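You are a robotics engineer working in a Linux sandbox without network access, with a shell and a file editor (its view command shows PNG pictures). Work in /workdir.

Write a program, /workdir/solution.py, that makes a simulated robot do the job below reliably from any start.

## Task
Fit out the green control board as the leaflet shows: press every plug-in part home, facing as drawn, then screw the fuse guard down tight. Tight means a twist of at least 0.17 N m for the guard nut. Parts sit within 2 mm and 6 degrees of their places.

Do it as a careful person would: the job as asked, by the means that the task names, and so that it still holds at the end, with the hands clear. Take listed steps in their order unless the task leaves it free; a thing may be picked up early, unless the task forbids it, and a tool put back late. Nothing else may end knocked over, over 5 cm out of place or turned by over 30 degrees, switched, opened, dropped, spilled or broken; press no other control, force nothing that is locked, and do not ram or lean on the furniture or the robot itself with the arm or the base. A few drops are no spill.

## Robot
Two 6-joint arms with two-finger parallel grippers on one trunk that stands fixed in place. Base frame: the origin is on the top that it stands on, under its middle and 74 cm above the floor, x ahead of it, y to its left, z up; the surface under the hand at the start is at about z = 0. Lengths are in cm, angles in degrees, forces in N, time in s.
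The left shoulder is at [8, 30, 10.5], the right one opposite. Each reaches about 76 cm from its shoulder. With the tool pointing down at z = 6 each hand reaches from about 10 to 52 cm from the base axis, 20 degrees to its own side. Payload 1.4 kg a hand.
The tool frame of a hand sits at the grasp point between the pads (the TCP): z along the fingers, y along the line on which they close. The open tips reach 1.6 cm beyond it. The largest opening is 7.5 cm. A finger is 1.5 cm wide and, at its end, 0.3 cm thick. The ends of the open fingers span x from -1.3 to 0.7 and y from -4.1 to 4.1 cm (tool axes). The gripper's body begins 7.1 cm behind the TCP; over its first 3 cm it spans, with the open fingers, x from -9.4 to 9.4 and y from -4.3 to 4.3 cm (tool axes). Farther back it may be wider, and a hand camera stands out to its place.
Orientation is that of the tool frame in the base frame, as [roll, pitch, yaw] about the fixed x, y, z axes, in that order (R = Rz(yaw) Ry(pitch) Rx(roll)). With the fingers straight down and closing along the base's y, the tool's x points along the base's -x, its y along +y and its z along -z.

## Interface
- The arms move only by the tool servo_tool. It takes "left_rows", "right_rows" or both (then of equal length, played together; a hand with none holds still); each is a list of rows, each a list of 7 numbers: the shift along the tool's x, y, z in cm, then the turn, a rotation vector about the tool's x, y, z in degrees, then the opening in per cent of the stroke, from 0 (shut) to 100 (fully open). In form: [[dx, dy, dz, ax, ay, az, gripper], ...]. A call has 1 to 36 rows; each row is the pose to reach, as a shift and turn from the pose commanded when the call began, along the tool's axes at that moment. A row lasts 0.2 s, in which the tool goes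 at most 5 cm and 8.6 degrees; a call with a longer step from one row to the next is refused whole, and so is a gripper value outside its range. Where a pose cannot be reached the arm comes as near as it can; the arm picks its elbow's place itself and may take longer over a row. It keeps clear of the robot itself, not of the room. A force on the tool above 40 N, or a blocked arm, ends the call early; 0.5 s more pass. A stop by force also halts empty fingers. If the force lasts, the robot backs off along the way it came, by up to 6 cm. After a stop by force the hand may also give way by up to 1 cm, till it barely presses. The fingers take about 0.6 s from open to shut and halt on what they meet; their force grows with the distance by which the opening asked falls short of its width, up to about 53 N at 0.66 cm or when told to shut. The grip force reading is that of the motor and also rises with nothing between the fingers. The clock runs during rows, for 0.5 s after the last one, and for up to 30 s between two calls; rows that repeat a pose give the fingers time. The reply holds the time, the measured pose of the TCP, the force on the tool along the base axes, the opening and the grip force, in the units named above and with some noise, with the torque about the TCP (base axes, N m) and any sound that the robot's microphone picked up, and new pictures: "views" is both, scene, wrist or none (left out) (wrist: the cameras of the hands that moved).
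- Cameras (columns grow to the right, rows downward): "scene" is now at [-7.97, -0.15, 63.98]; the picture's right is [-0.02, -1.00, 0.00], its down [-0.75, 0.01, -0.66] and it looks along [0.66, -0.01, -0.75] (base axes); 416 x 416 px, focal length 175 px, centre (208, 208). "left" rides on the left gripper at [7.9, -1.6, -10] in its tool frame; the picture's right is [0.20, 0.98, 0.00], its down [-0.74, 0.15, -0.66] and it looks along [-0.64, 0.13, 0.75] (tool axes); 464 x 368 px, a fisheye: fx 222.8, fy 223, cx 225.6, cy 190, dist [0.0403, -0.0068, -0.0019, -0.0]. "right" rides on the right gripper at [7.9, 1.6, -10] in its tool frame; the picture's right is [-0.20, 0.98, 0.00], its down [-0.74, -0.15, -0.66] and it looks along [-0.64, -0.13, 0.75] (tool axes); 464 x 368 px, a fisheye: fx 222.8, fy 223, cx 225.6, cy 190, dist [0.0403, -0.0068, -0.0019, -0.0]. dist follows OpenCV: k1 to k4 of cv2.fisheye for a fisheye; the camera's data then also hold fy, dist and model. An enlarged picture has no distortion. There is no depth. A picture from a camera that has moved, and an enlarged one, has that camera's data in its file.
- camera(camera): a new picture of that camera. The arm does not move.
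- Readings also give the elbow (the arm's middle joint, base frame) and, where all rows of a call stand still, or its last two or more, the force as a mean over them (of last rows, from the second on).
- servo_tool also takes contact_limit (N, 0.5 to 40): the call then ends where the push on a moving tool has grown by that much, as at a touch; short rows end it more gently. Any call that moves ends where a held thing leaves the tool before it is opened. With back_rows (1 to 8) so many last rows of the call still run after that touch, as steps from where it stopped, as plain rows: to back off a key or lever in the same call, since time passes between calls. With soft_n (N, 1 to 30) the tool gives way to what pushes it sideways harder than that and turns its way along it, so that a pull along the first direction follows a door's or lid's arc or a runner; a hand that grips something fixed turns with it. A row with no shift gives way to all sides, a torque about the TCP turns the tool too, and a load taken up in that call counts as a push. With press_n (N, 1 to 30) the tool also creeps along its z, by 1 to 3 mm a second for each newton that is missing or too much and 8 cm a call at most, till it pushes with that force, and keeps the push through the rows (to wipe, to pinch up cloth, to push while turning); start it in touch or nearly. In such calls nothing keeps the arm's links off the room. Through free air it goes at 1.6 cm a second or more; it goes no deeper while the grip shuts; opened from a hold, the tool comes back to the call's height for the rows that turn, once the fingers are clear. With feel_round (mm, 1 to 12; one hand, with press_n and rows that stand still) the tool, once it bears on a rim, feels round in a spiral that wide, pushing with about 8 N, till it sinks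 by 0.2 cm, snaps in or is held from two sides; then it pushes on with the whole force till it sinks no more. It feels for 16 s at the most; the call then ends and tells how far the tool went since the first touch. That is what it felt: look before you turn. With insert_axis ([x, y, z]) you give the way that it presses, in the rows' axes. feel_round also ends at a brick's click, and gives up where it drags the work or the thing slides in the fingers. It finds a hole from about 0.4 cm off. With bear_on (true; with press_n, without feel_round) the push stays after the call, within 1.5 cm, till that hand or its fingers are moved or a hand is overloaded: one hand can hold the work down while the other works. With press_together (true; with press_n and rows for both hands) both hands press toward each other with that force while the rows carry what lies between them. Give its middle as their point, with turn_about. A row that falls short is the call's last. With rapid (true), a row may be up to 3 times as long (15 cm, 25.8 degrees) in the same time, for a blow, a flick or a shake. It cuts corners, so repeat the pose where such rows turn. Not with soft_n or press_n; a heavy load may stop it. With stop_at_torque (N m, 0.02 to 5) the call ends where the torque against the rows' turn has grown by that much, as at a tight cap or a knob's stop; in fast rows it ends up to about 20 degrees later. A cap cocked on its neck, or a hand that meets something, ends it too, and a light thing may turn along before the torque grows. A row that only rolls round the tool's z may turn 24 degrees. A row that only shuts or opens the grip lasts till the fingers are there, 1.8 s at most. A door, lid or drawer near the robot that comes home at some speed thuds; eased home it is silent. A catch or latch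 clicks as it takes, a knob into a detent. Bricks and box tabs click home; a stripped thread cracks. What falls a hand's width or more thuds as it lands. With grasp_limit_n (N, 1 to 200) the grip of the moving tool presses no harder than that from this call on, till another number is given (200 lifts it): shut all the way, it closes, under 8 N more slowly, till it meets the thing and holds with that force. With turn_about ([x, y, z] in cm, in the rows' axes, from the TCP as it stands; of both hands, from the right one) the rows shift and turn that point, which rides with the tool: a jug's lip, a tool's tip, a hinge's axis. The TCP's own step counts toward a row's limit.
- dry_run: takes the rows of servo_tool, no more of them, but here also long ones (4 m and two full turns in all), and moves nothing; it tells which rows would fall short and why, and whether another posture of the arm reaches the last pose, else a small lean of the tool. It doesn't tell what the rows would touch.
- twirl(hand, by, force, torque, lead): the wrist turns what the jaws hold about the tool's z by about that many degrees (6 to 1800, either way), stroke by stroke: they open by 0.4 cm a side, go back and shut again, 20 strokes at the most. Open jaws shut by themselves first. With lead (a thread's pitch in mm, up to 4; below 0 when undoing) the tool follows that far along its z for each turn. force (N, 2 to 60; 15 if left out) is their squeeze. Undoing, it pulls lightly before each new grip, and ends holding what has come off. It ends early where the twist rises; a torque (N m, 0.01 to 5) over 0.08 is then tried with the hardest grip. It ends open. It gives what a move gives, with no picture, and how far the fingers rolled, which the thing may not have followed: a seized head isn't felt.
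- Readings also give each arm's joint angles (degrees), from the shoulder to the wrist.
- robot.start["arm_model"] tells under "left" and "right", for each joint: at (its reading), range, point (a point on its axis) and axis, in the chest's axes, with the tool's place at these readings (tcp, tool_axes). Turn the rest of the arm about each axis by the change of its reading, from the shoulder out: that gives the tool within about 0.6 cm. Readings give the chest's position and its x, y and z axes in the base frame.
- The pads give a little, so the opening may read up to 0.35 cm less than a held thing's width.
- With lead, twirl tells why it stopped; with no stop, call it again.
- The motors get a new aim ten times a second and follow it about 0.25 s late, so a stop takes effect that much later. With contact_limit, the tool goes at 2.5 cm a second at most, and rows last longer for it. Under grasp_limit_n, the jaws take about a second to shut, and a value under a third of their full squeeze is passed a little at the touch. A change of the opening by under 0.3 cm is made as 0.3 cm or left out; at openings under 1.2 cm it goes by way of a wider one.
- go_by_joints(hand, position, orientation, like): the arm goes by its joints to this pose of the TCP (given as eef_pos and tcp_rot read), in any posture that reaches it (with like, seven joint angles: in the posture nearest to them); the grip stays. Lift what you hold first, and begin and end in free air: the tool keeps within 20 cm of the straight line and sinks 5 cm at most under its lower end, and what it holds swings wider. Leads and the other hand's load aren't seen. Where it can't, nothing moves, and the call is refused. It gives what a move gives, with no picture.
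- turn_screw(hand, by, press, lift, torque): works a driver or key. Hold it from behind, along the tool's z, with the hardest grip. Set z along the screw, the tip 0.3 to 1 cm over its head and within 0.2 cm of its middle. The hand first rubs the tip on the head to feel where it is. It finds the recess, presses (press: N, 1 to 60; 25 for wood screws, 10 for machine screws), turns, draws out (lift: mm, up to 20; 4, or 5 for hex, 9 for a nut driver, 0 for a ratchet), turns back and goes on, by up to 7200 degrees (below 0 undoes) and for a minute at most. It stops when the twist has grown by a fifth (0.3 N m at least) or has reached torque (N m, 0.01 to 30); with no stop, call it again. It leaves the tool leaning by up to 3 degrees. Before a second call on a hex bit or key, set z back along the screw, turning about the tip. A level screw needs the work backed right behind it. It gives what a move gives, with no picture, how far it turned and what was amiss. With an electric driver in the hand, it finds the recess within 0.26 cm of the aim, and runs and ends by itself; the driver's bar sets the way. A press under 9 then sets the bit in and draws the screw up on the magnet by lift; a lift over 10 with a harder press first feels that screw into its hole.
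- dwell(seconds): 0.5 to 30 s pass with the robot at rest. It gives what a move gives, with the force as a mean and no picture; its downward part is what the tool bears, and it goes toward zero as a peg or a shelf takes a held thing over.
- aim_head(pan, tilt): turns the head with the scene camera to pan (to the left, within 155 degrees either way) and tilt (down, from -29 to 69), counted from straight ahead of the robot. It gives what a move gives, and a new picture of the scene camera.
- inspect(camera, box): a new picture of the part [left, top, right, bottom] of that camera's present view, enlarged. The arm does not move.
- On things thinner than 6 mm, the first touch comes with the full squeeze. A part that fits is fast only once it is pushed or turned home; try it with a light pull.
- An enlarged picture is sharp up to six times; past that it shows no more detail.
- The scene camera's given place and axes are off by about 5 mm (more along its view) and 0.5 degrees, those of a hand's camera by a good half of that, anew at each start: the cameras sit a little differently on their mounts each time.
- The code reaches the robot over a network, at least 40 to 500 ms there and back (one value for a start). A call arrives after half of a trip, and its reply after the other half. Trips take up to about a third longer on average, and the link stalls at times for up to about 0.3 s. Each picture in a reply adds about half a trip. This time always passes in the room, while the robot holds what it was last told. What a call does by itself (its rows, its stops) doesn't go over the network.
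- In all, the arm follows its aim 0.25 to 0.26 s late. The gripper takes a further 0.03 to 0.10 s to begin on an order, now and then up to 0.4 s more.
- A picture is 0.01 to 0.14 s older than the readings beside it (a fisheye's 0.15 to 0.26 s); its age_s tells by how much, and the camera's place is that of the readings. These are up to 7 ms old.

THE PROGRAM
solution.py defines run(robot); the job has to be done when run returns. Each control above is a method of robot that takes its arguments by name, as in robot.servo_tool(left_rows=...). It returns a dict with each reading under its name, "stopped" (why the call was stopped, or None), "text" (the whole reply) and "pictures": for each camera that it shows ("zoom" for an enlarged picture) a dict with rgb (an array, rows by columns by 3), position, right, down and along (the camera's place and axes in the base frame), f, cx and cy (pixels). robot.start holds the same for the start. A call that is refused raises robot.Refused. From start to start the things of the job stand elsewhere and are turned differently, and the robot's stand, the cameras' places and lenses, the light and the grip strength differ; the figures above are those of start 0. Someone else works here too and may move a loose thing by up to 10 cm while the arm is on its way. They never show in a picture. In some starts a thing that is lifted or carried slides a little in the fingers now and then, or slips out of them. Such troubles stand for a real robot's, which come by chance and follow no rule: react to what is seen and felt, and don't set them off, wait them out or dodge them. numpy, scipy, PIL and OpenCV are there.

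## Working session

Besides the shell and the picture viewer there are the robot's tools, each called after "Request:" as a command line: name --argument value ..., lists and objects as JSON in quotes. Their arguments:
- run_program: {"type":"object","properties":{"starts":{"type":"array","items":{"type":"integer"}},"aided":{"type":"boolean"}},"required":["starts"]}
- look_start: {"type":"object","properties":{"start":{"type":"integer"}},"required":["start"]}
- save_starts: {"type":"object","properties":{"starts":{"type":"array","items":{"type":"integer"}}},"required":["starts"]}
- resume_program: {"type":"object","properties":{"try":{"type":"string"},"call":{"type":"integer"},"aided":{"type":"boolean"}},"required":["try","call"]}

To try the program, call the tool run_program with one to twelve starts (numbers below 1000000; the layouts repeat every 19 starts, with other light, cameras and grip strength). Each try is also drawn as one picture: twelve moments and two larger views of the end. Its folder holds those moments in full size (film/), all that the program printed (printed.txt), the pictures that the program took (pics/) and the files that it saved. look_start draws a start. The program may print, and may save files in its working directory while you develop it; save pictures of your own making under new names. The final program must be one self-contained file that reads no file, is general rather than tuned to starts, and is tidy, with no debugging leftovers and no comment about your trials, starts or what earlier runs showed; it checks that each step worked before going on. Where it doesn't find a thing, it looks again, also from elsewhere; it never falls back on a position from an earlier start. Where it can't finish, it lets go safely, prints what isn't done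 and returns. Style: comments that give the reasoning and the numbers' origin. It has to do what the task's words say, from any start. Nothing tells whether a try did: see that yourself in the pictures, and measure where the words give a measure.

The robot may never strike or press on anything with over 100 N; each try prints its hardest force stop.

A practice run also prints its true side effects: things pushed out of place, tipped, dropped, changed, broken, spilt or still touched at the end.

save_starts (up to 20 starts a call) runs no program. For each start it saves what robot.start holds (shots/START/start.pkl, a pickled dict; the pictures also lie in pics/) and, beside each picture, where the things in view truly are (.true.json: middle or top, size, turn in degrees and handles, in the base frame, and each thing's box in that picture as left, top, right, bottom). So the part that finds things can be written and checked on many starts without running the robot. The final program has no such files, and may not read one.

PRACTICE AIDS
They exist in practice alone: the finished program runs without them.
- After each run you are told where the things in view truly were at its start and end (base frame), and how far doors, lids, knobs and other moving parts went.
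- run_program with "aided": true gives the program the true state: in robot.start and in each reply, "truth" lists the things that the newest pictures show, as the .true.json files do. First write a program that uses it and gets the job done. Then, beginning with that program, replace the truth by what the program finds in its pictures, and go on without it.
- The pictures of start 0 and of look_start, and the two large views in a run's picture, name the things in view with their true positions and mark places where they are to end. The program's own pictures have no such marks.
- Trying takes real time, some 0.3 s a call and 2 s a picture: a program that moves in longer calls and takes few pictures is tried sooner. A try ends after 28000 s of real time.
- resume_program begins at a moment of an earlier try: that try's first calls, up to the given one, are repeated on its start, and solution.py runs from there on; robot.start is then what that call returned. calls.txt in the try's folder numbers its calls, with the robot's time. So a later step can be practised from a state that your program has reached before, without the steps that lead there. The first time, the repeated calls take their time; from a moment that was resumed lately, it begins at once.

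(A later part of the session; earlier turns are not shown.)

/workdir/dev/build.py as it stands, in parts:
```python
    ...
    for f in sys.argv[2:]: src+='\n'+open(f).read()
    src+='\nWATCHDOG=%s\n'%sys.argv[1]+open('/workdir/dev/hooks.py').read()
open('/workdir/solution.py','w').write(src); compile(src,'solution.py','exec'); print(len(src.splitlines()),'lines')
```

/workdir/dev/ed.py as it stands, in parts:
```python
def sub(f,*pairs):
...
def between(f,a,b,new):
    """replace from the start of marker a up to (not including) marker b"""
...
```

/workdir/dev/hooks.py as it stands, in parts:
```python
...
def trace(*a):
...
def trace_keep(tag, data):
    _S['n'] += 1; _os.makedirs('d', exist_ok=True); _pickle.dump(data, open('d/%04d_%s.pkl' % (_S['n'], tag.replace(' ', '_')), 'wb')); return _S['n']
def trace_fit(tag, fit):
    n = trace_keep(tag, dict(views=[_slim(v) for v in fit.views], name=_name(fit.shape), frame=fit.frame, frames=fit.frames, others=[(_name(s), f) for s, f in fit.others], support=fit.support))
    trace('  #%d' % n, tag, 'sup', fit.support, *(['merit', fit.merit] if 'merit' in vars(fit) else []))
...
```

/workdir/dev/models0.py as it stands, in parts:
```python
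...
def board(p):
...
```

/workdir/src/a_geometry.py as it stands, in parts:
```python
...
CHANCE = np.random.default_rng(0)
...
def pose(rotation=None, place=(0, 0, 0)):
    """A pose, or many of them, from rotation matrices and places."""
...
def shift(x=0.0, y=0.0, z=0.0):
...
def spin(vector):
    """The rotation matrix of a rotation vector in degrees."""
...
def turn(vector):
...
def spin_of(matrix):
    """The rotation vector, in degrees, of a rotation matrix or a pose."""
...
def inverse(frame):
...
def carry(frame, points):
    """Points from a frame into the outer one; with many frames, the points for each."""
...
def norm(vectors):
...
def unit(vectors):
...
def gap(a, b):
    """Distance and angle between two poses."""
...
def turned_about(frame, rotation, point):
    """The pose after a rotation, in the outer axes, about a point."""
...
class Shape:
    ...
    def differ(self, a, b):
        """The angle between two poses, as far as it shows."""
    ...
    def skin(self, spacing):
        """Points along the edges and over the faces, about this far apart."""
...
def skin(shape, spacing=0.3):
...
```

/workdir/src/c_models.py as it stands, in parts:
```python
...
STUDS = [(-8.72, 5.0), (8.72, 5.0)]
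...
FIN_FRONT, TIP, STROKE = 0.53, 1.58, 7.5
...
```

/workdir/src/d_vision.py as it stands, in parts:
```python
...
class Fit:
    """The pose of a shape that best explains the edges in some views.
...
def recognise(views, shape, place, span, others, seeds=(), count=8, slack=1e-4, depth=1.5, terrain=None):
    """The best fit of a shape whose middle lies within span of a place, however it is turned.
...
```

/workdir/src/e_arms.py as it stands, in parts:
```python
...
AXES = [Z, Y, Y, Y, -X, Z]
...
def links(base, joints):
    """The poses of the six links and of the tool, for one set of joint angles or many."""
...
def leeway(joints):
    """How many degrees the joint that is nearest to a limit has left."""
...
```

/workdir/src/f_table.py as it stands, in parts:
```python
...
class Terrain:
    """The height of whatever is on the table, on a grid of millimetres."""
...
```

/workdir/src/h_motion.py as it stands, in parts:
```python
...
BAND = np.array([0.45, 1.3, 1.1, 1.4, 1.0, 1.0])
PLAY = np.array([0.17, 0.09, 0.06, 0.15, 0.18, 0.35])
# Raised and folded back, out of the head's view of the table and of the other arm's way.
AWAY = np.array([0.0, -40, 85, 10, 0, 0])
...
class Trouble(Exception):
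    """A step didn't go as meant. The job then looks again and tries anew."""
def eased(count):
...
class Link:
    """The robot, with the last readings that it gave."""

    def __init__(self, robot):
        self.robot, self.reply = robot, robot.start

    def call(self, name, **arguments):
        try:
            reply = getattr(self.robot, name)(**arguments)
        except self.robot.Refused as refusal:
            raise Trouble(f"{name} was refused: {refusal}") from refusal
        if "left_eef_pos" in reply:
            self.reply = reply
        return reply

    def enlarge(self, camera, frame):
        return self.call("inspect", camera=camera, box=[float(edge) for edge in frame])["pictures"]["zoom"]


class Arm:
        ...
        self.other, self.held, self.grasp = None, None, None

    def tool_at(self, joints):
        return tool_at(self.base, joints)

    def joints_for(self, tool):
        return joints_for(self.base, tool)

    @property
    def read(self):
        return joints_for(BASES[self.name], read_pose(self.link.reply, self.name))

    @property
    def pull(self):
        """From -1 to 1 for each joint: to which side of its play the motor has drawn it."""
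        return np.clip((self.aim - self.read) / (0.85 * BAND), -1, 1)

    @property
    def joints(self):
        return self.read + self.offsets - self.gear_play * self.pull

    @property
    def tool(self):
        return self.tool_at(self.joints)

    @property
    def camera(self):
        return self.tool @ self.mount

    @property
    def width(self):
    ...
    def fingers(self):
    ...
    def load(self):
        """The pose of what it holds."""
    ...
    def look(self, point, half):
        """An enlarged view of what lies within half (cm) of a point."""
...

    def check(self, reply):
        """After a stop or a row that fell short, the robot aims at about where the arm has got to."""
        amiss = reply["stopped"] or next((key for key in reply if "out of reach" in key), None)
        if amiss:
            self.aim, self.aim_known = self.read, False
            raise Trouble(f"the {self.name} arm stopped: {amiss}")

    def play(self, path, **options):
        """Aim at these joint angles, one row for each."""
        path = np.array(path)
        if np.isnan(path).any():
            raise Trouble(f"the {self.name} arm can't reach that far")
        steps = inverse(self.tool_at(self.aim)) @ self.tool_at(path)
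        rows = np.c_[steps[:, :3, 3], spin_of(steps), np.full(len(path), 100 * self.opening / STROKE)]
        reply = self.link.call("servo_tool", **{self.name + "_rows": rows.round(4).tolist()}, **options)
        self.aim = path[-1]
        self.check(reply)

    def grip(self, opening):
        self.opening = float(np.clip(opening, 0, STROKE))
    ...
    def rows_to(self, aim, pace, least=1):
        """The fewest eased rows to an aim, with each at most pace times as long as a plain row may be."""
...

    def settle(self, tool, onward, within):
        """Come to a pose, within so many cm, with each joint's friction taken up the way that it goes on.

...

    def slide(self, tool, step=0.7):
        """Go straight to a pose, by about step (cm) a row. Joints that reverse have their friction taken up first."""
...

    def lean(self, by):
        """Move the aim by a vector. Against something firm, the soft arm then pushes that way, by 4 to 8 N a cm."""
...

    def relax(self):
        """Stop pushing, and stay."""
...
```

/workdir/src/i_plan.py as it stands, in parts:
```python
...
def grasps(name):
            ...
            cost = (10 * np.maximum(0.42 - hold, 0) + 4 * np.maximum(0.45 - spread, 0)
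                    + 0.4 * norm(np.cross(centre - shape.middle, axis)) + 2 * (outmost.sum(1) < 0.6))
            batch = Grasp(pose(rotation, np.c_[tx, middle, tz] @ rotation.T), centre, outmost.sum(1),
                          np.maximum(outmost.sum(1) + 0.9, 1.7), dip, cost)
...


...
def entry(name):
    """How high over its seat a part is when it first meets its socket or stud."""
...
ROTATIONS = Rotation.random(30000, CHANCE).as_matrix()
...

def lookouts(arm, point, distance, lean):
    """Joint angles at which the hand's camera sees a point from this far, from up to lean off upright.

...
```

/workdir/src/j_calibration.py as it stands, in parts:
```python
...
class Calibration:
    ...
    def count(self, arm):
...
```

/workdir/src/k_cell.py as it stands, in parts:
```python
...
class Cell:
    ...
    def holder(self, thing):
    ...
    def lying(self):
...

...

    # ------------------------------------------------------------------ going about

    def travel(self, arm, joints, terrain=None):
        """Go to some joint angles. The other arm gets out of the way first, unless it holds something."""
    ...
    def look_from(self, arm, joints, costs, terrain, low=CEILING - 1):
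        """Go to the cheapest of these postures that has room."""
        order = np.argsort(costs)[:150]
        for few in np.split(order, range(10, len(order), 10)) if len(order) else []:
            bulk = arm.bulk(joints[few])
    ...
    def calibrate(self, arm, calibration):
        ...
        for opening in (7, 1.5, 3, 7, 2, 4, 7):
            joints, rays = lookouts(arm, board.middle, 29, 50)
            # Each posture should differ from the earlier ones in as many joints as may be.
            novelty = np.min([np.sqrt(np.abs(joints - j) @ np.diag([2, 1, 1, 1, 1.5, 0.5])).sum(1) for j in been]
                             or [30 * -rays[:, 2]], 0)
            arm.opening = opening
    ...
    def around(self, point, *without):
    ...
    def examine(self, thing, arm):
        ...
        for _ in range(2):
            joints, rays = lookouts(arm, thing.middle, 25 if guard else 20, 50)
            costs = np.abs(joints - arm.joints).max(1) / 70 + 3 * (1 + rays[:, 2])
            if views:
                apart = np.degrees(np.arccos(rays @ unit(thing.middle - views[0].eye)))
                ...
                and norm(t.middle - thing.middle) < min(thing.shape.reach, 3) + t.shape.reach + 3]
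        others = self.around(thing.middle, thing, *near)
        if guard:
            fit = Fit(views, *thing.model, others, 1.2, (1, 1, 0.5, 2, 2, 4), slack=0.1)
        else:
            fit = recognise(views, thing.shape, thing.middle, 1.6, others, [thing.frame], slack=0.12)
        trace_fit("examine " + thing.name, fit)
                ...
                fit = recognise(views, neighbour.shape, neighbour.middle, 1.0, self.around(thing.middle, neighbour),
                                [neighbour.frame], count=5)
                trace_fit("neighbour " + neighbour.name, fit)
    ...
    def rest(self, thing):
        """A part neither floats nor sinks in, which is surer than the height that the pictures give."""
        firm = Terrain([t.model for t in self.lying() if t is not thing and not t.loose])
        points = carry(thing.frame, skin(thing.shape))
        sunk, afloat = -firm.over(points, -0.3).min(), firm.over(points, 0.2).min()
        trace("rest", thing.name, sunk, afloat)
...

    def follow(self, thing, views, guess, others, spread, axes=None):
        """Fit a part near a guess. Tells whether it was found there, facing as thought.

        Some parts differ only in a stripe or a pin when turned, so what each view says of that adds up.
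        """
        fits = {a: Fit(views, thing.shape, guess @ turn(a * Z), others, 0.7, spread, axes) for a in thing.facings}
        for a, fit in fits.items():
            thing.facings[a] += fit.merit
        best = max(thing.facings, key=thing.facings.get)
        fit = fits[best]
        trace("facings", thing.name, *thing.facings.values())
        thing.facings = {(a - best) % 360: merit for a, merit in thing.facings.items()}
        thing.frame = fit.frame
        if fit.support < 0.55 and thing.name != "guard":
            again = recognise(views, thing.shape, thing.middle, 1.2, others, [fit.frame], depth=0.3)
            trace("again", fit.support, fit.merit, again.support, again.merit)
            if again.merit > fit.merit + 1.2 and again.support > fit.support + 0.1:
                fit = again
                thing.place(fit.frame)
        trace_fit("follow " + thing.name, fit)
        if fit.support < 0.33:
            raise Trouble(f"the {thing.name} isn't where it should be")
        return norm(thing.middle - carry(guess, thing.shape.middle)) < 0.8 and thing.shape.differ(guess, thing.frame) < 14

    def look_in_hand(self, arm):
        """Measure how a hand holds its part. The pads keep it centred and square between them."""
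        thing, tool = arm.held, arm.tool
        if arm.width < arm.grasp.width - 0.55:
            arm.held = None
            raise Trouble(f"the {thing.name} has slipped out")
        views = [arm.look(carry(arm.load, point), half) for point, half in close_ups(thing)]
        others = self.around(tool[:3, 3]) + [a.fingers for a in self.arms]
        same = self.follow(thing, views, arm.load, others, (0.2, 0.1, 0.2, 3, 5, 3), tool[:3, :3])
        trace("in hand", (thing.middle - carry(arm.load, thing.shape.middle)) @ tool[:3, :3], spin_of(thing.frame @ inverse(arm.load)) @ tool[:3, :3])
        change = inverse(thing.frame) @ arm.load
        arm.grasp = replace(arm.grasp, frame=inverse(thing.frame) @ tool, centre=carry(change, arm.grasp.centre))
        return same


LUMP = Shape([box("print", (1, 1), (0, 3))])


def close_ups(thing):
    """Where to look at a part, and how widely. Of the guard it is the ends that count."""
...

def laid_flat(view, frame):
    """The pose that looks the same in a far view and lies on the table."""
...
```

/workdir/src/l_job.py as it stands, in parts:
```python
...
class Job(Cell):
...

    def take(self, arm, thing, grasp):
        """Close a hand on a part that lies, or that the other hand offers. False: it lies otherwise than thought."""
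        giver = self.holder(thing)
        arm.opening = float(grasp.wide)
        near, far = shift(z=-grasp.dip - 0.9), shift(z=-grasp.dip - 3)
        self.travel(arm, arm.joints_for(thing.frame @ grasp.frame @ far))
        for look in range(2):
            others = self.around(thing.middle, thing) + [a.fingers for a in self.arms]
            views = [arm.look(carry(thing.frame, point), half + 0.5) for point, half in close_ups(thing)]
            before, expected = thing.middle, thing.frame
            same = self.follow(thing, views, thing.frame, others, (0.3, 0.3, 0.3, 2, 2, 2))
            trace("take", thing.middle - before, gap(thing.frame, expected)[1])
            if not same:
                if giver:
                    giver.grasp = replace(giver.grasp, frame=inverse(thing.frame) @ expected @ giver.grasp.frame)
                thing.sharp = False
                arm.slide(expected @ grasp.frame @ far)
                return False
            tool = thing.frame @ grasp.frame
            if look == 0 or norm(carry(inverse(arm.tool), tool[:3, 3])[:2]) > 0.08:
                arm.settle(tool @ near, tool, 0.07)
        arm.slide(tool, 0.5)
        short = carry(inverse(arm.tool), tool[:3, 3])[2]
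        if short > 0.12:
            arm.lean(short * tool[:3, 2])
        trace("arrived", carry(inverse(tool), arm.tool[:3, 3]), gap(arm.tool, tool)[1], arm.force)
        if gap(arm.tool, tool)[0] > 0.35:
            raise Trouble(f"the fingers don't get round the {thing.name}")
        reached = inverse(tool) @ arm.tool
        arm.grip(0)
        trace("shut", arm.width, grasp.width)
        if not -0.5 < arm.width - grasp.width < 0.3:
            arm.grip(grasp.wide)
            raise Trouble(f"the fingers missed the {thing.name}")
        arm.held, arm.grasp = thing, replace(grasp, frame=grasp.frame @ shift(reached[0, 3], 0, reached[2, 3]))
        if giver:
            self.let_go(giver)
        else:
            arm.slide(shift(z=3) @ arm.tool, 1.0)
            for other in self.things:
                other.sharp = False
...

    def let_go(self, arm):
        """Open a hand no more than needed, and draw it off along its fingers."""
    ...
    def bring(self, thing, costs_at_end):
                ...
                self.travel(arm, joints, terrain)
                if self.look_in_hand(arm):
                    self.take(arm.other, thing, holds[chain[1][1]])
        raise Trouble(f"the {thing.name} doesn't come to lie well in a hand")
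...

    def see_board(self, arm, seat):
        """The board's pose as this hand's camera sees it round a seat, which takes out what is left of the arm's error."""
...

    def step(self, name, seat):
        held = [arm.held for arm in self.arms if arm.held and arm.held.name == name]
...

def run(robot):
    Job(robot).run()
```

```bash
cd /workdir; for k in 8 2 0 12; do echo == $k; W=150 ./L 016_start$k 'STEP|TROUBLE|hover|board off|start |push |press |FEEL|felt |seated |KEY|relaxed' | grep -v '#' | awk 'NR<=60' | cut -c1-130; done | head -170
```

```text
== 8
  94 c79 STEP yellow fuse 94.20
 204 c141 board off [-0.14 -0.05 -0.05] [-0.17  0.62 -0.05]
 204 c141 hover [-0.35  0.35  1.56] [-4.35 -0.56 -0.47]
 213 c147 board off [-0.16 -0.09  0.09] [-0.33  0.5  -0.55]
 213 c147 hover [ 0.1  -0.18 -0.54] [ 2.53  0.74 -0.28]
 222 c153 board off [-0.18 -0.09  0.1 ] [-0.26  0.59 -0.58]
 222 c153 hover [-0.04  0.01  0.01] [-0.16  0.31 -0.27]
 222 c153 start [-0.04  0.01  1.43] [-0.16  0.31 -0.27] [0. 0. 0.] 
 224 c154 push [0.01 0.01 0.86] [-0.38  0.32 -0.1 ] [-0.3 -0.6  0.7] 
 226 c155 push [-0.02 -0.06  0.79] [-0.51  0.34 -0.1 ] [-0.7 -1.1  2.7] 
 227 c156 push [-0.01 -0.06  0.67] [-0.51  0.34 -0.1 ] [-0.1 -0.1  6.1] 
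 228 c157 push [-0.01 -0.07  0.58] [-0.62  0.33 -0.11] [-0.6 -0.6  9.3] 
 245 c159 KEY the left tool went since the first touch [-0.07, -0.02, -0.16]
 245 c159 FEEL clock: 245.3
 245 c159 felt [-0.14  0.13  0.37] [-1.66 -0.02 -0.61] [-1.7  1.7  7.4] 
 250 c163 press [-0.08  0.06  0.24] [-1.51 -0.23 -0.23] [-3.   2.3  4.5] 
 251 c164 press [-0.09  0.07  0.25] [-1.53 -0.2  -0.24] [-2.2  2.   8.2] 
 252 c165 press [-0.1   0.07  0.26] [-1.56 -0.16 -0.24] [-2.4  0.6  8.7] 
 253 c166 press [-0.12  0.08  0.28] [-1.59 -0.12 -0.24] [-2.   1.8 11.4] 
 255 c167 KEY heard snap
 255 c167 press [-0.15  0.09 -0.1 ] [-1.73  0.01 -0.16] [-1.8  1.3 10.6] 
 256 c168 press [-0.17  0.09 -0.1 ] [-1.76  0.04 -0.16] [-1.8  1.2 14.5] 
 257 c169 press [-0.14  0.07 -0.15] [-1.86  0.13 -0.19] [-1.8  0.9 17.9] 
 258 c170 press [-0.14  0.07 -0.18] [-1.96  0.32 -0.26] [-1.3  2.4 19.6] 
 260 c171 press [-0.17  0.12 -0.2 ] [-2.07  0.51 -0.2 ] [-2.7  2.8 21.2] 
 261 c172 press [-0.17  0.13 -0.23] [-2.29  0.69 -0.16] [-2.2  2.9 23.1] 
 262 c173 press [-0.16  0.13 -0.27] [-2.39  0.88 -0.22] [-3.2  3.8 24.9] 
 264 c174 press [-0.1   0.17 -0.34] [-2.39  0.88 -0.22] [-3.6  3.5 26.7] 
 266 c176 relaxed [-0.07  0.02 -0.19] [-2.48  0.89 -0.13] [-1.8  3.4  2.7] 
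== 2
  91 c76 STEP arming plug 91.00
 114 c79 TROUBLE the right hand has nowhere to look from
 121 c92 STEP arming plug 121.00
 140 c95 TROUBLE the right hand has nowhere to look from
 148 c108 STEP arming plug 147.80
 166 c110 TROUBLE the right hand has nowhere to look from
 173 c123 STEP arming plug 173.00
 194 c126 TROUBLE the right hand has nowhere to look from
 201 c139 STEP radio 200.90
 291 c186 board off [-0.1  -0.04  0.15] [-0.1   0.66 -0.02]
 291 c186 hover [-0.12 -0.23  1.05] [ 0.53 -3.08 -1.44]
 301 c192 board off [-0.13 -0.12  0.27] [-0.25  0.64 -0.08]
 301 c192 hover [-0.01 -0.05 -0.52] [-0.19  3.65  0.85]
 311 c198 board off [-0.12 -0.12  0.26] [-0.25  0.59 -0.17]
 311 c198 hover [ 0.13 -0.12  0.49] [ 0.61 -8.55 -1.06]
 314 c199 start [-0.02  0.01  1.45] [-0.27  0.02  0.1 ] [0. 0. 0.] 
 316 c200 push [0.08 0.05 0.88] [ 0.2  -0.27  0.18] [0.  0.1 3. ] 
 318 c201 push [0.1  0.05 0.87] [ 0.4  -0.6   0.16] [-1.3  0.   3.4] 
 319 c202 push [0.12 0.02 0.86] [ 0.52 -0.95  0.19] [0.  0.9 4.1] 
 320 c203 push [0.11 0.02 0.85] [ 0.62 -1.06  0.14] [0.3 0.8 4.5] 
 322 c204 push [0.11 0.02 0.87] [ 0.74 -1.29  0.18] [-1.2  1.6  4.7] 
 323 c205 push [0.11 0.01 0.88] [ 0.84 -1.64  0.12] [-1.   1.6  6.1] 
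 325 c206 push [0.11 0.02 0.86] [ 0.96 -1.87  0.16] [-1.2  2.6  7.7] 
 326 c207 push [0.11 0.01 0.82] [ 1.06 -2.17  0.19] [-0.3  2.8  9. ] 
 327 c208 push [ 0.14 -0.02  0.74] [ 1.07 -2.17  0.18] [-2.1  3.4  7.8] 
 329 c209 push [ 0.15 -0.05  0.71] [ 1.16 -2.37  0.11] [-1.1  4.8 12.1] 
 346 c211 KEY the left tool went since the first touch [-0.02, -0.02, -0.1]
 346 c211 FEEL clock: 346.1
 346 c211 felt [0.06 0.14 0.62] [ 1.51 -1.83  0.37] [-3.5  4.  10.2] 
 351 c215 press [0.07 0.02 0.56] [ 1.52 -1.71  0.2 ] [-3.1  5.4  4. ] 
 352 c216 press [0.06 0.05 0.54] [ 1.52 -1.71  0.21] [-1.3  4.4  7.3] 
 353 c217 press [0.08 0.05 0.54] [ 1.52 -1.72  0.21] [-1.7  4.7  8.4] 
 355 c218 press [0.08 0.04 0.53] [ 1.64 -1.96  0.24] [-1.5  4.3 11.1] 
 356 c219 press [ 0.11 -0.03  0.54] [ 1.75 -2.31  0.16] [-1.8  4.6 12.8] 
 358 c220 press [0.1  0.01 0.51] [ 1.85 -2.51  0.21] [-2.5  4.7 13.8] 
 359 c221 press [0.09 0.   0.44] [ 1.96 -2.71  0.25] [-2.6  6.9 14.8] 
 360 c222 press [0.07 0.01 0.19] [ 1.95 -2.91  0.26] [-2.3  8.8 13.7] 
 362 c223 press [ 0.08 -0.    0.16] [ 1.95 -3.02  0.26] [-3.3  8.4 17.1] 
 363 c224 press [ 0.09 -0.04  0.13] [ 2.04 -3.21  0.19] [-3.6  8.8 17.8] 
 364 c225 press [ 0.11 -0.09  0.1 ] [ 2.04 -3.21  0.17] [-3.2 10.6 19.5] 
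 366 c226 press [ 0.11 -0.06  0.06] [ 2.03 -3.52  0.19] [-3.2 10.8 20. ] 
 368 c228 relaxed [0.02 0.05 0.23] [ 2.08 -3.48  0.31] [-2.9  7.8  0.7] 
== 0
  93 c73 STEP standoff 93.00
 146 c95 TROUBLE the standoff isn't where it should be
 146 c95 STEP standoff 146.40
 149 c98 board off [-0.15 -0.02  0.04] [-0.02  0.38 -0.51]
 149 c98 hover [-0.01 -0.05  0.06] [11.28 -1.05  0.37]
 159 c103 TROUBLE the standoff isn't where it should be
 159 c103 STEP standoff 159.20
 162 c106 board off [0.05 0.15 0.15] [0.36 0.11 0.29]
 162 c106 hover [-0.29  0.04 -1.78] [ 1.34  1.96 -0.66]
 172 c111 TROUBLE the standoff isn't where it should be
 172 c111 STEP standoff 171.90
 176 c113 TROUBLE the standoff isn't where it should be
== 12
  96 c80 STEP standoff 96.20
 121 c85 TROUBLE there is no standoff where the head saw one
 128 c98 STEP standoff 127.60
 150 c103 TROUBLE there is no standoff where the head saw one
 157 c116 STEP standoff 156.90
 180 c122 TROUBLE there is no standoff where the head saw one
 187 c135 STEP standoff 187.20
 187 c135 TROUBLE no standoff is in sight
 203 c146 STEP standoff 203.30
 203 c146 TROUBLE no standoff is in sight
 220 c157 STEP standoff 220.00
 220 c157 TROUBLE no standoff is in sight
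 237 c168 STEP standoff 237.40
 237 c168 TROUBLE no standoff is in sight
 255 c179 STEP standoff 255.30
 255 c179 TROUBLE no standoff is in sight
 273 c190 STEP guard 272.80
 330 c219 board off [ 0.02 -0.06  0.26] [0.22 0.13 0.12]
 330 c219 hover [ 0.1  -0.08  1.24] [ 0.8   0.14 -1.23]
 339 c226 board off [0.05 0.05 0.3 ] [0.33 0.16 0.03]
 339 c226 hover [ 0.11 -0.11 -0.11] [ 0.1  -0.17  0.46]
 349 c233 board off [0.07 0.05 0.3 ] [ 0.4   0.12 -0.02]
 349 c233 hover [-0.11  0.08  0.2 ] [ 0.27  0.16 -0.04]
 359 c237 start [-0.01  0.01  1.73] [0.22 0.05 0.31] [0. 0. 0.] 
 361 c238 push [ 0.05 -0.23  1.11] [-0.5  -0.18 -0.19] [ 0.9 -0.6  7.5] 
 367 c241 KEY the right tool went since the first touch [0.15, 0.32, -2.14]
 367 c241 KEY stopped in row 3 (right hand) it sank and bears again, or is held from two sides; the commanded pose is now the meas
 367 c241 FEEL clock: 367.1
 367 c241 felt [-0.28 -0.16 -1.16] [ 0.03 -1.16  0.21] [0.4 0.8 2.7] 
 369 c244 relaxed [-0.2  -0.06 -1.06] [ 0.16 -1.13  0.02] [ 0.6 -0.3  0.4] 
```

```bash
cd /workdir/dev; cat > /tmp/e.py <<'EOF'
from ed import *
H='h_motion'; K='k_cell'; L='l_job'; I='i_plan'
import inspect; print(inspect.getsource(sub)); print(inspect.getsource(between))
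EOF
PYTHONPATH=. python /tmp/e.py; cat show.py | head -50; cat s1.py; cat par.sh; cat tr.py
```

```text
def sub(f,*pairs):
    s=open('/workdir/src/'+f).read()
    for a,b in pairs:
        assert a in s,(f,a); s=s.replace(a,b)
    open('/workdir/src/'+f,'w').write(s)

def between(f,a,b,new):
    """replace from the start of marker a up to (not including) marker b"""
    s=open('/workdir/src/'+f).read(); i=s.index(a); j=s.index(b,i+1) if b else len(s); open('/workdir/src/'+f,'w').write(s[:i]+new+s[j:])

"""python show.py RUN_DIR ids|pattern...  -> tmp/a.png"""
from eng import *
def shape_of(n): return fingers(round(n[1],2)) if isinstance(n,tuple) else LUMP if n=='lump' else {**PARTS,**FIXTURES}.get(n)
def load(f):
    d=pickle.load(open(f,'rb')); V=[]
    for v in d['views']:
        p=dict(v['p']); p['rgb']=cv2.imdecode(p['rgb'],1); V.append(View(p,v['camera'],v['grey'],list(STUFFS)[v['mat']]))
    d['views']=V
    for k in('others','models'):
        if k in d: d[k]=[(shape_of(n),fr) for n,fr in d[k] if shape_of(n)]
    if 'name' in d: d['shape']=shape_of(d['name'])
    return d
def pics(f,raw=False):
    d=load(f); out=[]
    for i,v in enumerate(d['views']):
        if raw: im=draw(v,None,None)
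        elif 'shape' in d: im=draw(v,d['shape'],d['frames'][i],d['others'])
        else:
            im=draw(v,None,None)
            for s,fr in d['models']:
                o=Outline(v,s,fr,[m for m in d['models'] if m[1] is not fr] if len(d['models'])<5 else (),4)
                for u in v.project(carry(fr,o.points)): cv2.circle(im,tuple(u.astype(int)),1,(255,0,255) if s is LUMP else (0,255,0),-1)
        cv2.putText(im,os.path.basename(f)[1:-4][:26],(3,18),0,.65,(255,255,0),2); out.append(im)
    return out
def rundir(r): return sorted(glob.glob(f'/workdir/runs/*{r}'))[-1]
if __name__=='__main__':
    A=sys.argv[2:]; raw='raw' in A; sc=[float(a[1:]) for a in A if a[0]=='x']; A=[a for a in A if a!='raw' and a[0]!='x']; F=[]
    for a in A:
        D=rundir(sys.argv[1])
        if '-' in a: F+=[f for i in range(int(a.split('-')[0]),int(a.split('-')[1])+1) for f in glob.glob(f'{D}/d/{i:04d}_*')]
        else: F+=sorted(glob.glob(f'{D}/d/{int(a):04d}_*' if a.isdigit() else f'{D}/d/*_{a}*'))
    ims=[im for f in F if 'tiles' not in f for im in pics(f,raw)]
    s=sc[0] if sc else .8 if ims[0].shape[1]>1000 else .6 if len(ims)>6 else 1
    mont(ims,'/workdir/tmp/a.png',max(1,min(len(ims),int(1750/s/ims[0].shape[1]))),s)
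from sv import *
import eng
from tr import truth
NM={'driver module':'driver','cube relay':'relay','processor module':'processor','radio module':'radio','guard nut':'nut','white standoff':'standoff','fuse guard':'guard'}
def survey(k):
    v=panorama(stitched(k),5,np.eye(4)); known=list(FOOTING); things=[]; t0=time.time(); out=[]
    for n in('board','rack','tray'):
        f=find_fixture(v,n,known); things.append(Thing(n,laid_flat(v,f.frame))); known.append(things[-1].model); out.append('%s %.2f'%(n,f.support))
    f=find_guard(v,known,Terrain(known)); things.append(Thing('guard',f.frame)); known.append(things[-1].model); out.append('guard %.2f'%f.support)
    balls=[]
    for h in BASES:
        L=links(BASES[h],np.array([0,-50,100,40,0,0.])); balls+=[(carry(L[1],[0,0,z]),4.2) for z in range(0,27,2)]+[(carry(L[2],[-3,0,z]),6) for z in range(0,27,4)]+[(carry(L[6],[-4,0,z]),6.5) for z in range(-24,0,4)]+[(carry(L[6],[x,0,-12]),1.5) for x in range(0,9,1)]+[(carry(L[6],[8.6,-1.7 if h=='left' else 1.7,-10.4]),2.8)]
    t1=time.time(); S=Strangeness(v,known,balls); ko=S.keep_out; t2=time.time()
    parts=S.parts([n for n,_ in STEPS if n!='guard']); t3=time.time()
    tr=[(NM.get(t['name'],t['name']),np.array(t['centre'])) for t in truth(k)]
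    err=[(n,min([norm(p.middle-c) for p in parts+things if p.name==n]+[99])) for n,c in tr if n in PARTS]
    print(k,*out,'n',len(parts),'maxerr %.1f %s'%max([(e,n) for n,e in err if e<3]),'BAD',[n for n,e in err if e>=3],'t %.0f %.0f %.0f'%(t1-t0,t2-t1,t3-t2),flush=True)
    cl=S.clutter()
    im=draw(v,None,None); m=cv2.resize(S.big,None,fx=2,fy=2)>0; im[m]=im[m]//2+np.uint8([100,0,0])
    for u in v.project(cl): cv2.circle(im,tuple(u.astype(int)),3,(255,0,255),-1)
    for p in parts+things:
        o=Outline(v,*p.model,(),3)
        for u in v.project(carry(p.frame,o.points)): cv2.circle(im,tuple(u.astype(int)),1,(0,255,0),-1)
        cv2.putText(im,p.name[:5],tuple((v.project(p.middle)+[20,-15]).astype(int)),0,.7,(0,0,255),2)
    cv2.imwrite(f'/workdir/tmp/sv{k}.png',im); pickle.dump([(p.name,p.frame) for p in things+parts]+[('keep',ko.heights)],open(f'/workdir/tmp/sv{k}.pkl','wb'))
if __name__=='__main__':
    if len(sys.argv)==2: TRACE[0]=print
    for k in map(int,sys.argv[1:]): survey(k)
#!/bin/bash
cd /workdir/dev; python $1 0 1 2 3 4 5 6 7 8 9 > ../tmp/o1.txt 2>&1 & python $1 10 11 12 13 14 15 16 17 18 > ../tmp/o2.txt 2>&1; wait; cat ../tmp/o1.txt ../tmp/o2.txt
from eng import *
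def truth(k):
    T={}
    for f in glob.glob(f'/workdir/shots/{k%19}/pics/*.true.json'):
        for t in json.load(open(f))['things']: T[(t['name'],tuple(t['centre']))]=t
    return list(T.values())
if __name__=='__main__':
    import collections
    print(collections.Counter(t['name'] for k in range(19) for t in truth(k)))
    for k in range(19):
        print(k,[(t['name'][:7],t['centre'],t['yaw'],t['tilt']) for t in truth(k) if 'board' in t['name'] or 'nut' in t['name'] or 'stand' in t['name']])
```

```bash
cd /workdir/dev; cp -r ../src ../src_v5; cat > /tmp/e.py <<'EOF'
from ed import *
H='h_motion.py'; K='k_cell.py'; L='l_job.py'; I='i_plan.py'
sub(H,
('''# Raised and folded''','''# N m for each radian that a joint is behind its aim, as the readings of force and pose together show.
STIFFNESS = np.array([80, 80, 80, 10, 10, 10])
# Raised and folded'''),
('''    """The robot, with the last readings that it gave."""''','''    """The robot, with the last readings that it gave and the sounds that it has heard."""'''),
('''        self.robot, self.reply = robot, robot.start
''','''        self.robot, self.reply, self.heard = robot, robot.start, ""
'''),
('''            self.reply = reply
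''','''            self.reply = reply
        self.heard += str(reply.get("heard", ""))
'''),
('''    @property
    def force(self):
        return np.array(self.link.reply[self.name + "_wrist_force"])

''','''    @property
    def force(self):
        return np.array(self.link.reply[self.name + "_wrist_force"])

    def strain(self, force, point, moment=0):
        """How far the aim has to lead the joints for the arm to put a force on a point, and a moment."""
        torques = [link[:3, :3] @ axis @ (np.cross(point - link[:3, 3], force) / 100 + moment)
                   for link, axis in zip(links(self.base, self.joints), AXES)]
        return np.degrees(torques / STIFFNESS)

    def felt_aim(self):
        """The aim that explains the force and torque which the motors report."""
        return self.read - self.strain(self.force, self.tool[:3, 3], np.array(self.link.reply[self.name + "_moment"]))

'''),
('''        """After a stop or a row that fell short, the robot aims at about where the arm has got to."""
''','''        """After a stop or a row that fell short, the robot has another aim than the one it was given."""
'''),
('''            self.aim, self.aim_known = self.read, False
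            raise Trouble(f"the {self.name} arm stopped''','''            self.lose_aim()
            raise Trouble(f"the {self.name} arm stopped'''),
('''    def check(self, reply):''','''    def lose_aim(self):
        self.aim, self.aim_known = self.felt_aim(), False

    def check(self, reply):'''),
('''        self.aim = path[-1]
        self.check(reply)
''','''        self.aim = path[-1]
        trace_play(self, len(path))
        self.check(reply)
'''),
)
between(H,'    def settle(self','    def slide(self','')
between(H,'    def relax(self',None,'''    def press(self, force, point):
        """Push straight down through a point. Merely aiming deeper would also push sideways, by up to half as much."""
        way = np.sign(self.joints_for(shift(z=-1) @ self.tool) - self.joints)
        aim = self.read + 0.9 * way * BAND + self.strain(-force * Z, point)
        self.play(self.rows_to(aim, 0.3, 2) + [aim])

    def feel(self, force):
        """Let the robot feel round for the hole under what the hand holds, 3 mm wide."""
        self.link.call("servo_tool", **{self.name + "_rows": [[0] * 7] * 3}, press_n=force, feel_round=3,
                       insert_axis=(-Z @ self.tool[:3, :3]).tolist())
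        trace("feel", self.link.reply["stopped"], self.link.reply["text"][-260:].replace("\\n", " | "))
        self.lose_aim()

    def relax(self):
        """Stop pushing, and stay."""
        self.play(self.rows_to(self.read, 0.4, 2))


class Approach:
    """Brings the tool to poses that lie near one another, heading the same way (ahead) each time.

    A joint that is nudged sticks and then jumps, but after the same run-up it stops at about the same
    place. So each try takes the run-up anew, with the aim trimmed by what the last one missed.
    """

    def __init__(self, arm, tool, ahead):
        self.arm, self.ahead, self.gain = arm, ahead, 0.9
        self.way = np.where(arm.joints_for(shift(*ahead) @ tool) < arm.joints_for(tool), -1, 1)
        self.trim = self.way * (0.9 * BAND + arm.gear_play) - arm.offsets

    def run(self, tool, run_in=0.0, force=0.0):
        """Go to a pose, straight over the last run_in cm, at whose end it may meet something and push on it.

        Gives by how many cm the tips missed that line, and by how many they fell short.
        """
        arm, tips = self.arm, carry(tool, TIP * Z)
        lengths = run_in * (1 - np.r_[0, eased(int(run_in / 0.5) + 2) if run_in else []])
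        path = arm.joints_for(pose(None, -np.outer(lengths, self.ahead)) @ tool) + self.trim
        run_up = path[0] - 2.6 * np.outer(1 - np.r_[0, eased(4)], self.way * BAND)
        end = path[-1] + arm.strain(force * self.ahead, tips)
        arm.play([*arm.rows_to(run_up[0], 0.5, 2), *run_up[1:], *path[1:], *np.linspace(path[-1], end, 3 if force else 2)[1:]])
        miss = tips - carry(arm.tool, TIP * Z)
        short = miss @ self.ahead
        trace_run(self, tool, run_in, force, miss, short)
        goal = shift(*-short * self.ahead) @ tool if run_in else tool
        # Part of each miss is chance, so later ones count for less.
        self.trim = self.trim + self.gain * (arm.joints_for(goal) - arm.joints)
        self.gain = max(0.65 * self.gain, 0.4)
        return norm(miss - short * self.ahead), short

    def settle(self, tool, within):
        for _ in range(3):
            aside, short = self.run(tool)
            if np.hypot(aside, 0.3 * short) < within and gap(self.arm.tool, tool)[1] < 10 * within:
                break
''')
between(I,'def lookouts(',None,'''def lookouts(arm, point, distances, lean):
    """Joint angles at which the hand's camera sees a point from between two distances, from up to lean off upright.

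    Also gives the lines of sight. The point shows in the picture's upper half, clear of the fingers.
    """
    rays = ROTATIONS @ unit([0, -0.38, 1])
    steep = -rays[:, 2] > np.cos(np.radians(lean))
    sights = rays[steep] * CHANCE.uniform(*distances, (steep.sum(), 1))
    joints = arm.joints_for(pose(ROTATIONS[steep], point - sights) @ inverse(arm.mount))
    free = leeway(joints) > 6
    return joints[free], sights[free]
''')
sub(I,('''+ 2 * (outmost.sum(1) < 0.6))''','''+ 2 * (outmost.sum(1) < 0.6)
                    + 2 * np.maximum(dip - 1.6, 0))  # deep between the fingers, a part lies in their shadow'''))
sub(K,
('''        order = np.argsort(costs)[:150]
        for few in np.split(order, range(10, len(order), 10)) if len(order) else []:''','''        order = np.argsort(costs)[:600]
        for few in np.split(order, range(20, len(order), 20)) if len(order) else []:'''),
('''            joints, rays = lookouts(arm, board.middle, 29, 50)''','''            joints, sights = lookouts(arm, board.middle, (28, 30), 50)'''),
('''or [30 * -rays[:, 2]], 0)''','''or [-sights[:, 2]], 0)'''),
('''            joints, rays = lookouts(arm, thing.middle, 25 if guard else 20, 50)
            costs = np.abs(joints - arm.joints).max(1) / 70 + 3 * (1 + rays[:, 2])
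''','''            joints, sights = lookouts(arm, thing.middle, (24, 30) if guard else (19, 28), 50)
            rays = unit(sights)
            costs = np.abs(joints - arm.joints).max(1) / 70 + 3 * (1 + rays[:, 2]) + norm(sights) / 5
'''),
('''            fit = recognise(views, thing.shape, thing.middle, 1.6, others, [thing.frame], slack=0.12)''',
'''            fit = recognise(views, thing.shape, thing.middle, 1.6, others, [thing.frame], slack=0.12, terrain=firm)'''),
('''        others = self.around(thing.middle, thing, *near)
''','''        others, firm = self.around(thing.middle, thing, *near), self.firm(thing)
'''),
('''                                [neighbour.frame], count=5)''','''                                [neighbour.frame], count=5, terrain=firm)'''),
('''        firm = Terrain([t.model for t in self.lying() if t is not thing and not t.loose])
        points = carry(thing.frame, skin(thing.shape))
''','''        firm, points = self.firm(thing), carry(thing.frame, skin(thing.shape))
'''),
('''    # ------------------------------------------------------------------ going about''','''    def firm(self, thing):
        """What a part may be lying on."""
        return Terrain([t.model for t in self.lying() if t is not thing and (not t.loose or t.name == "guard")])

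    # ------------------------------------------------------------------ going about'''),
)
between(K,'    def follow(self','LUMP = ','''    def follow(self, thing, views, guess, others, spread, axes=None):
        """Fit a part near a guess. Gives how far from it the part is, in cm and degrees.

        Some parts differ only in a stripe or a pin when turned, so what each view says of that adds up.
        """
        # A wide search may settle on the wrong edges, so it has to do clearly better than a narrow one.
        narrow, wide = (Fit(views, thing.shape, guess, others, reach, spread, axes) for reach in (0.18, 0.7))
        first = wide if wide.merit > narrow.merit + 0.25 and wide.support > narrow.support + 0.04 else narrow
        fits = {a: Fit(views, thing.shape, first.frame @ turn(a * Z), others, 0.3, spread, axes) if a else first
                for a in thing.facings}
        for a, fit in fits.items():
            thing.facings[a] += fit.merit
        best = max(thing.facings, key=thing.facings.get)
        fit = fits[best]
        trace("facings", thing.name, *thing.facings.values(), "narrow", narrow.support, narrow.merit, "wide", wide.support, wide.merit)
        thing.facings = {(a - best) % 360: merit for a, merit in thing.facings.items()}
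        thing.frame = fit.frame
        if fit.support < 0.5 and thing.name != "guard":
            again = recognise(views, thing.shape, thing.middle, 1.2, others, [fit.frame], depth=0.3)
            trace("again", fit.support, fit.merit, again.support, again.merit)
            if again.merit > fit.merit + 1.2 and again.support > fit.support + 0.1:
                fit = again
                thing.place(fit.frame)
        trace_fit("follow " + thing.name, fit, guess)
        if fit.support < 0.3:
            raise Trouble(f"the {thing.name} isn't where it should be")
        return np.array([norm(thing.middle - carry(guess, thing.shape.middle)), thing.shape.differ(guess, thing.frame)])

    def look_in_hand(self, arm, margin=0.0):
        """Measure how a hand holds its part. The pads keep it centred and square between them.

        Gives whether it lies much as thought, and the views.
        """
        thing, tool = arm.held, arm.tool
        if arm.width < arm.grasp.width - 0.55:
            arm.held = None
            raise Trouble(f"the {thing.name} has slipped out")
        views = close_ups(arm, thing, arm.load, margin)
        others = self.around(tool[:3, 3]) + [a.fingers for a in self.arms]
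        moved = self.follow(thing, views, arm.load, others, (0.2, 0.1, 0.2, 2, 4, 2), tool[:3, :3])
        trace("in hand", (thing.middle - carry(arm.load, thing.shape.middle)) @ tool[:3, :3], spin_of(thing.frame @ inverse(arm.load)) @ tool[:3, :3])
        change = inverse(thing.frame) @ arm.load
        arm.grasp = replace(arm.grasp, frame=inverse(thing.frame) @ tool, centre=carry(change, arm.grasp.centre))
        return (moved < (0.4, 8)).all(), views


''')
between(K,'def close_ups(','def laid_flat','''def close_ups(arm, thing, frame, margin):
    """Views of a part that is thought to be at a pose. Of the guard it is the ends that count."""
    if thing.name == "guard":
        return [arm.look(carry(frame, (x, 0, 0.4)), 3.5 + margin) for x, _ in STUDS]
    return [arm.look(carry(frame, thing.shape.middle), thing.shape.reach + 0.8 + margin)]


''')
between(L,'    def take(self','    def let_go','''    def take(self, arm, thing, grasp):
        """Close a hand on a part that lies, or that the other hand offers. False: it lies otherwise than thought."""
        giver = self.holder(thing)
        arm.opening = float(grasp.wide)
        run_in, tool = grasp.dip + 0.9, thing.frame @ grasp.frame
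        self.travel(arm, arm.joints_for(tool @ shift(z=-run_in - 2.1)))
        approach = Approach(arm, tool, tool[:3, 2])
        for near in (False, True):
            # The giver's fingers are where the part is, however far off the two arms' readings are from each other.
            hands = [arm.fingers] + ([(giver.fingers[0], thing.frame @ giver.grasp.frame)] if giver else [])
            expected, views = thing.frame, close_ups(arm, thing, thing.frame, 0.5)
            moved = self.follow(thing, views, expected, self.around(thing.middle, thing) + hands, (0.3, 0.3, 0.3, 2, 2, 2))
            trace("take", thing.middle - carry(expected, thing.shape.middle), moved)
            if (moved > (0.9, 14)).any():
                if giver:
                    giver.grasp = replace(giver.grasp, frame=inverse(thing.frame) @ expected @ giver.grasp.frame)
                thing.sharp = False
                arm.slide(tool @ shift(z=-run_in - 2.1))
                return False
            tool = thing.frame @ grasp.frame
            if not near:
                approach.settle(tool @ shift(z=-run_in), 0.25)
        aside, short = approach.run(tool, run_in)
        if aside > 0.18:
            arm.slide(tool, 0.5)
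        elif short > 0.12:
            arm.lean(short * tool[:3, 2])
        reached = inverse(tool) @ arm.tool
        trace("arrived", reached[:3, 3], gap(arm.tool, tool)[1], arm.force)
        if norm(reached[:3, 3]) > 0.35:
            raise Trouble(f"the fingers don't get round the {thing.name}")
        arm.grip(0)
        trace("shut", arm.width, grasp.width)
        if not -0.5 < arm.width - grasp.width < 0.3:
            arm.grip(grasp.wide)
            raise Trouble(f"the fingers missed the {thing.name}")
        arm.held, arm.grasp = thing, replace(grasp, frame=grasp.frame @ shift(reached[0, 3], 0, reached[2, 3]))
        if giver:
            self.let_go(giver)
        else:
            arm.slide(shift(z=3) @ arm.tool, 1.0)
            for other in self.things:
                other.sharp = False
        self.look_in_hand(arm)
        return True

''')
sub(L,('if self.look_in_hand(arm):\n                    self.take','if self.look_in_hand(arm)[0]:\n                    self.take'))
between(L,'    def see_board(self','    def step(self','''    def see_seat(self, arm, views, seat, height):
        """A seat's pose as a hand's camera sees the board round it, which takes out what is left of the arm's error."""
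        place = carry(self.board.frame @ seat, height * Z)
        others = self.around(place, self.board) + [arm.fingers] + ([arm.held.model] if arm.held else [])
        fit = Fit(views, *self.board.model, others, 0.45, (0.3, 0.3, 0.3, 0.4, 0.4, 0.4), pivot=place)
        trace_fit("seat", fit)
        trace("board off", fit.pivot - place, spin_of(fit.frame @ inverse(self.board.frame)))
        if fit.support < 0.25:
            raise Trouble("the board doesn't show round the seat")
        return fit.frame @ seat

    def line_up(self, arm, seat):
        """Measure the held part and its seat in the same pictures. Gives the seat's pose; None if the part has moved."""
        same, views = self.look_in_hand(arm, 2.5)
        return self.see_seat(arm, views, seat, entry(arm.held.name)) if same else None

    def put_in(self, arm, seat):
        """Fit the held part. False: it has moved in the fingers, so how to hold it needs planning anew."""
        thing, top, place = arm.held, entry(arm.held.name), self.board.frame @ seat
        finish = {"standoff": self.slide_on, "guard": self.lay_on, "nut": self.screw_on}.get(thing.name, self.press_home)

        def over(height):
            return shift(z=height) @ place @ arm.grasp.frame

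        self.travel(arm, arm.joints_for(over(top + 2.8)))
        approach = Approach(arm, over(top), -Z)
        for _ in range(3):
            approach.run(over(top + 1.2))
            place = self.line_up(arm, seat)
            if place is None:
                return False
            approach.settle(over(top + 0.5), 0.12)
            # Each touch lands within about a millimetre, which is also about what the holes forgive.
            for _ in range(6 if thing.name == "guard" else 3):
                aside, short = approach.run(over(top - 0.3), 0.8, 3.5)
                trace_off("tap", arm, place)
                if short < 0.08 and aside < 0.3 or aside < 0.07 and thing.name != "guard":
                    break
            if short > 0.08 and thing.name != "guard":
                arm.feel(8)
                trace_off("felt", arm, place)
            if finish(arm, seat, place):
                break
            arm.relax()
            arm.slide(over(top + 1.2))
        else:
            raise Trouble(f"the {thing.name} doesn't go in")
        self.let_go(arm)
        self.check_fitted(arm, thing, seat)
        return True

    def press_home(self, arm, seat, place):
        """Plug-in parts take up to 30 N, and snap as they go home."""
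        self.link.heard = ""
        for force in (16, 25, 32):
            arm.press(force, arm.load[:3, 3])
            trace_off("press", arm, place)
            if "snap" in self.link.heard:
                arm.relax()
                return True
            # Pins that are still on top of the socket are not to be forced.
            if offset(arm, place)[2] > entry(arm.held.name) - 0.22:
                break
        return False

    def slide_on(self, arm, seat, place):
        """A standoff slides freely down its stud."""
        if norm(offset(arm, place)[:2]) > 0.35:
            return False
        arm.slide(shift(z=-offset(arm, place)[2] - 0.2) @ arm.tool, 0.6)
        trace_off("slid", arm, place)
        if offset(arm, place)[2] > 0.2:
            arm.press(6, arm.load[:3, 3])
            trace_off("press", arm, place)
            arm.relax()
        return offset(arm, place)[2] < 0.3 and norm(offset(arm, place)[:2]) < 0.45

    def lay_on(self, arm, seat, place):
        """If only one of the guard's holes has found its stud, swing the guard about that till the other does."""
        for swing_by in (2.5, 3.5, 4.5, 0):
            arm.slide(shift(z=-offset(arm, place)[2]) @ arm.tool, 0.4)
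            views = self.look_in_hand(arm, 2.5)[1]
            place = self.see_seat(arm, views, seat, 0.4)
            holes = carry(arm.load, [(x, 0, 0) for x, _ in STUDS])
            heights = holes[:, 2] - place[2, 3]
            trace_off("guard", arm, place)
            trace("ends", heights)
            if heights.max() < 0.55 and norm(offset(arm, place)[:2]) < 0.3:
                arm.relax()
                return True
            if heights.min() > 0.8 or not swing_by:
                return False
            aim = arm.tool_at(arm.aim)
            arm.play(arm.joints_for(np.array([turned_about(aim, spin(a * Z), holes[heights.argmin()])
                                              for a in swing_by * np.sin(np.linspace(0, 2 * np.pi, 25)[1:])])))

    def screw_on(self, arm, seat, place):
        return False

    def check_fitted(self, arm, thing, seat):
        """See that a part has stayed in its seat now that the hand is off it."""
        thing.frame = self.board.frame @ seat
        views = close_ups(arm, thing, thing.frame, 2.5)
        place = self.see_seat(arm, views, seat, 0)
        others = self.around(thing.middle, thing) + [arm.fingers]
        fit = Fit(views, thing.shape, place, others, 0.5, (0.04, 0.04, 0.5, 3, 3, 3))
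        trace_fit("seated", fit)
        off = inverse(place) @ fit.frame
        trace("seated", off[:3, 3], spin_of(off))
        if fit.support < 0.25 or off[2, 3] > 0.45:
            raise Trouble(f"the {thing.name} hasn't stayed in its seat")
        thing.loose = False

''')
sub(L,('''

def run(robot):''','''

def offset(arm, place):
    """Where the held part is from a pose, in the base's axes."""
    return arm.load[:3, 3] - place[:3, 3]


def run(robot):'''))
s=open('/workdir/dev/hooks.py').read()
s=s.replace('''def trace_fit(tag, fit):
    n = trace_keep(tag, dict(''','''def trace_off(tag, arm, place):
    off = inverse(place) @ arm.load; trace(tag, offset(arm, place), spin_of(arm.load @ inverse(place)), 'F', arm.force)
def _rec(kind, d):
    with open('rec.pkl', 'ab') as f: _pickle.dump((kind, d), f)
def trace_play(arm, n):
    _rec('play', dict(hand=arm.name, aim=arm.aim, read=arm.read, felt=arm.felt_aim(), known=arm.aim_known, n=n))
def trace_run(ap, tool, run_in, force, miss, short):
    arm = ap.arm; trace('run', arm.name, '%.1f' % run_in, 'aside', norm(miss - short * ap.ahead), 'short', short, 'ang', gap(arm.tool, tool)[1])
    _rec('run', dict(hand=arm.name, aim=arm.aim, read=arm.read, way=ap.way, gain=ap.gain, run_in=run_in, force=force, goal=arm.joints_for(tool), joints=arm.joints, held=arm.held and arm.held.name))
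def trace_fit(tag, fit, guess=None):
    n = trace_keep(tag, dict(guess=guess, ''')
open('/workdir/dev/hooks.py','w').write(s)
EOF
PYTHONPATH=. python /tmp/e.py; cat eng.py; grep -n "def trace" eng.py
```

```text
import glob,os,sys,pickle,json,time
os.environ['OMP_NUM_THREADS']='1'; os.environ['OPENBLAS_NUM_THREADS']='1'
TRACE=[None]
def trace(*a):
    if TRACE[0]: TRACE[0](' '.join(('%.2f'%x if isinstance(x,(float,np.floating)) else np.array2string(x,precision=2,suppress_small=True,max_line_width=200) if isinstance(x,np.ndarray) else str(x)) for x in a))
for _f in sorted(glob.glob('/workdir/src/*.py')): exec(compile(open(_f).read(),_f,'exec'),globals())
sys.path.insert(0,'/workdir')
from mont import mont
np.set_printoptions(precision=3,suppress=True,linewidth=170)
def campose(p):
    u,_,v=np.linalg.svd(np.array([p['right'],p['down'],p['along']],float).T); return pose(u@v,p['position'])
def toolpose(r,h): return pose(Rotation.from_euler('xyz',r[h+'_tcp_rot'],degrees=True).as_matrix(),r[h+'_eef_pos'])
def draw(view,shape,frame,others=(),fit=None,s=1,gamma=0.75):
    im=np.clip(view.rgb*0.5,0,1)**gamma*255; im=cv2.resize(im[:,:,::-1].astype('uint8'),None,fx=s,fy=s,interpolation=cv2.INTER_CUBIC)
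    if shape is None: return im
    o=Outline(view,shape,frame,others,5)
    if len(o.points):
        o.seek(frame,3); m=o.misses(frame)
        for u,t,e in zip(view.project(carry(frame,o.points)),o.trust,m):
            c=(0,255,0) if t>.3 and abs(e)<1.2 else (0,255,255) if t>.3 else (0,0,255)
            cv2.circle(im,tuple((((u+.5)*s-.5)*16).astype(int)),14,c,-1,cv2.LINE_AA,4)
    return im
def devgrey(rgb):
    a=rgb.reshape(-1,3).astype(float); v=a.mean(1); s=(a.max(1)-a.min(1))/(a.max(1)+1)
    m=(v>75)&(v<190)&(s<0.22)
    return np.median(a[m],0)
def watchdog(seconds):
    import threading,faulthandler
    def bite():
        time.sleep(seconds); faulthandler.dump_traceback(file=open('watchdog.txt','w')); os._exit(3)
    threading.Thread(target=bite,daemon=True).start()
def trace_fit(*a): pass
trace_view=trace_keep=trace_fit
4:def trace(*a):
32:def trace_fit(*a): pass
```

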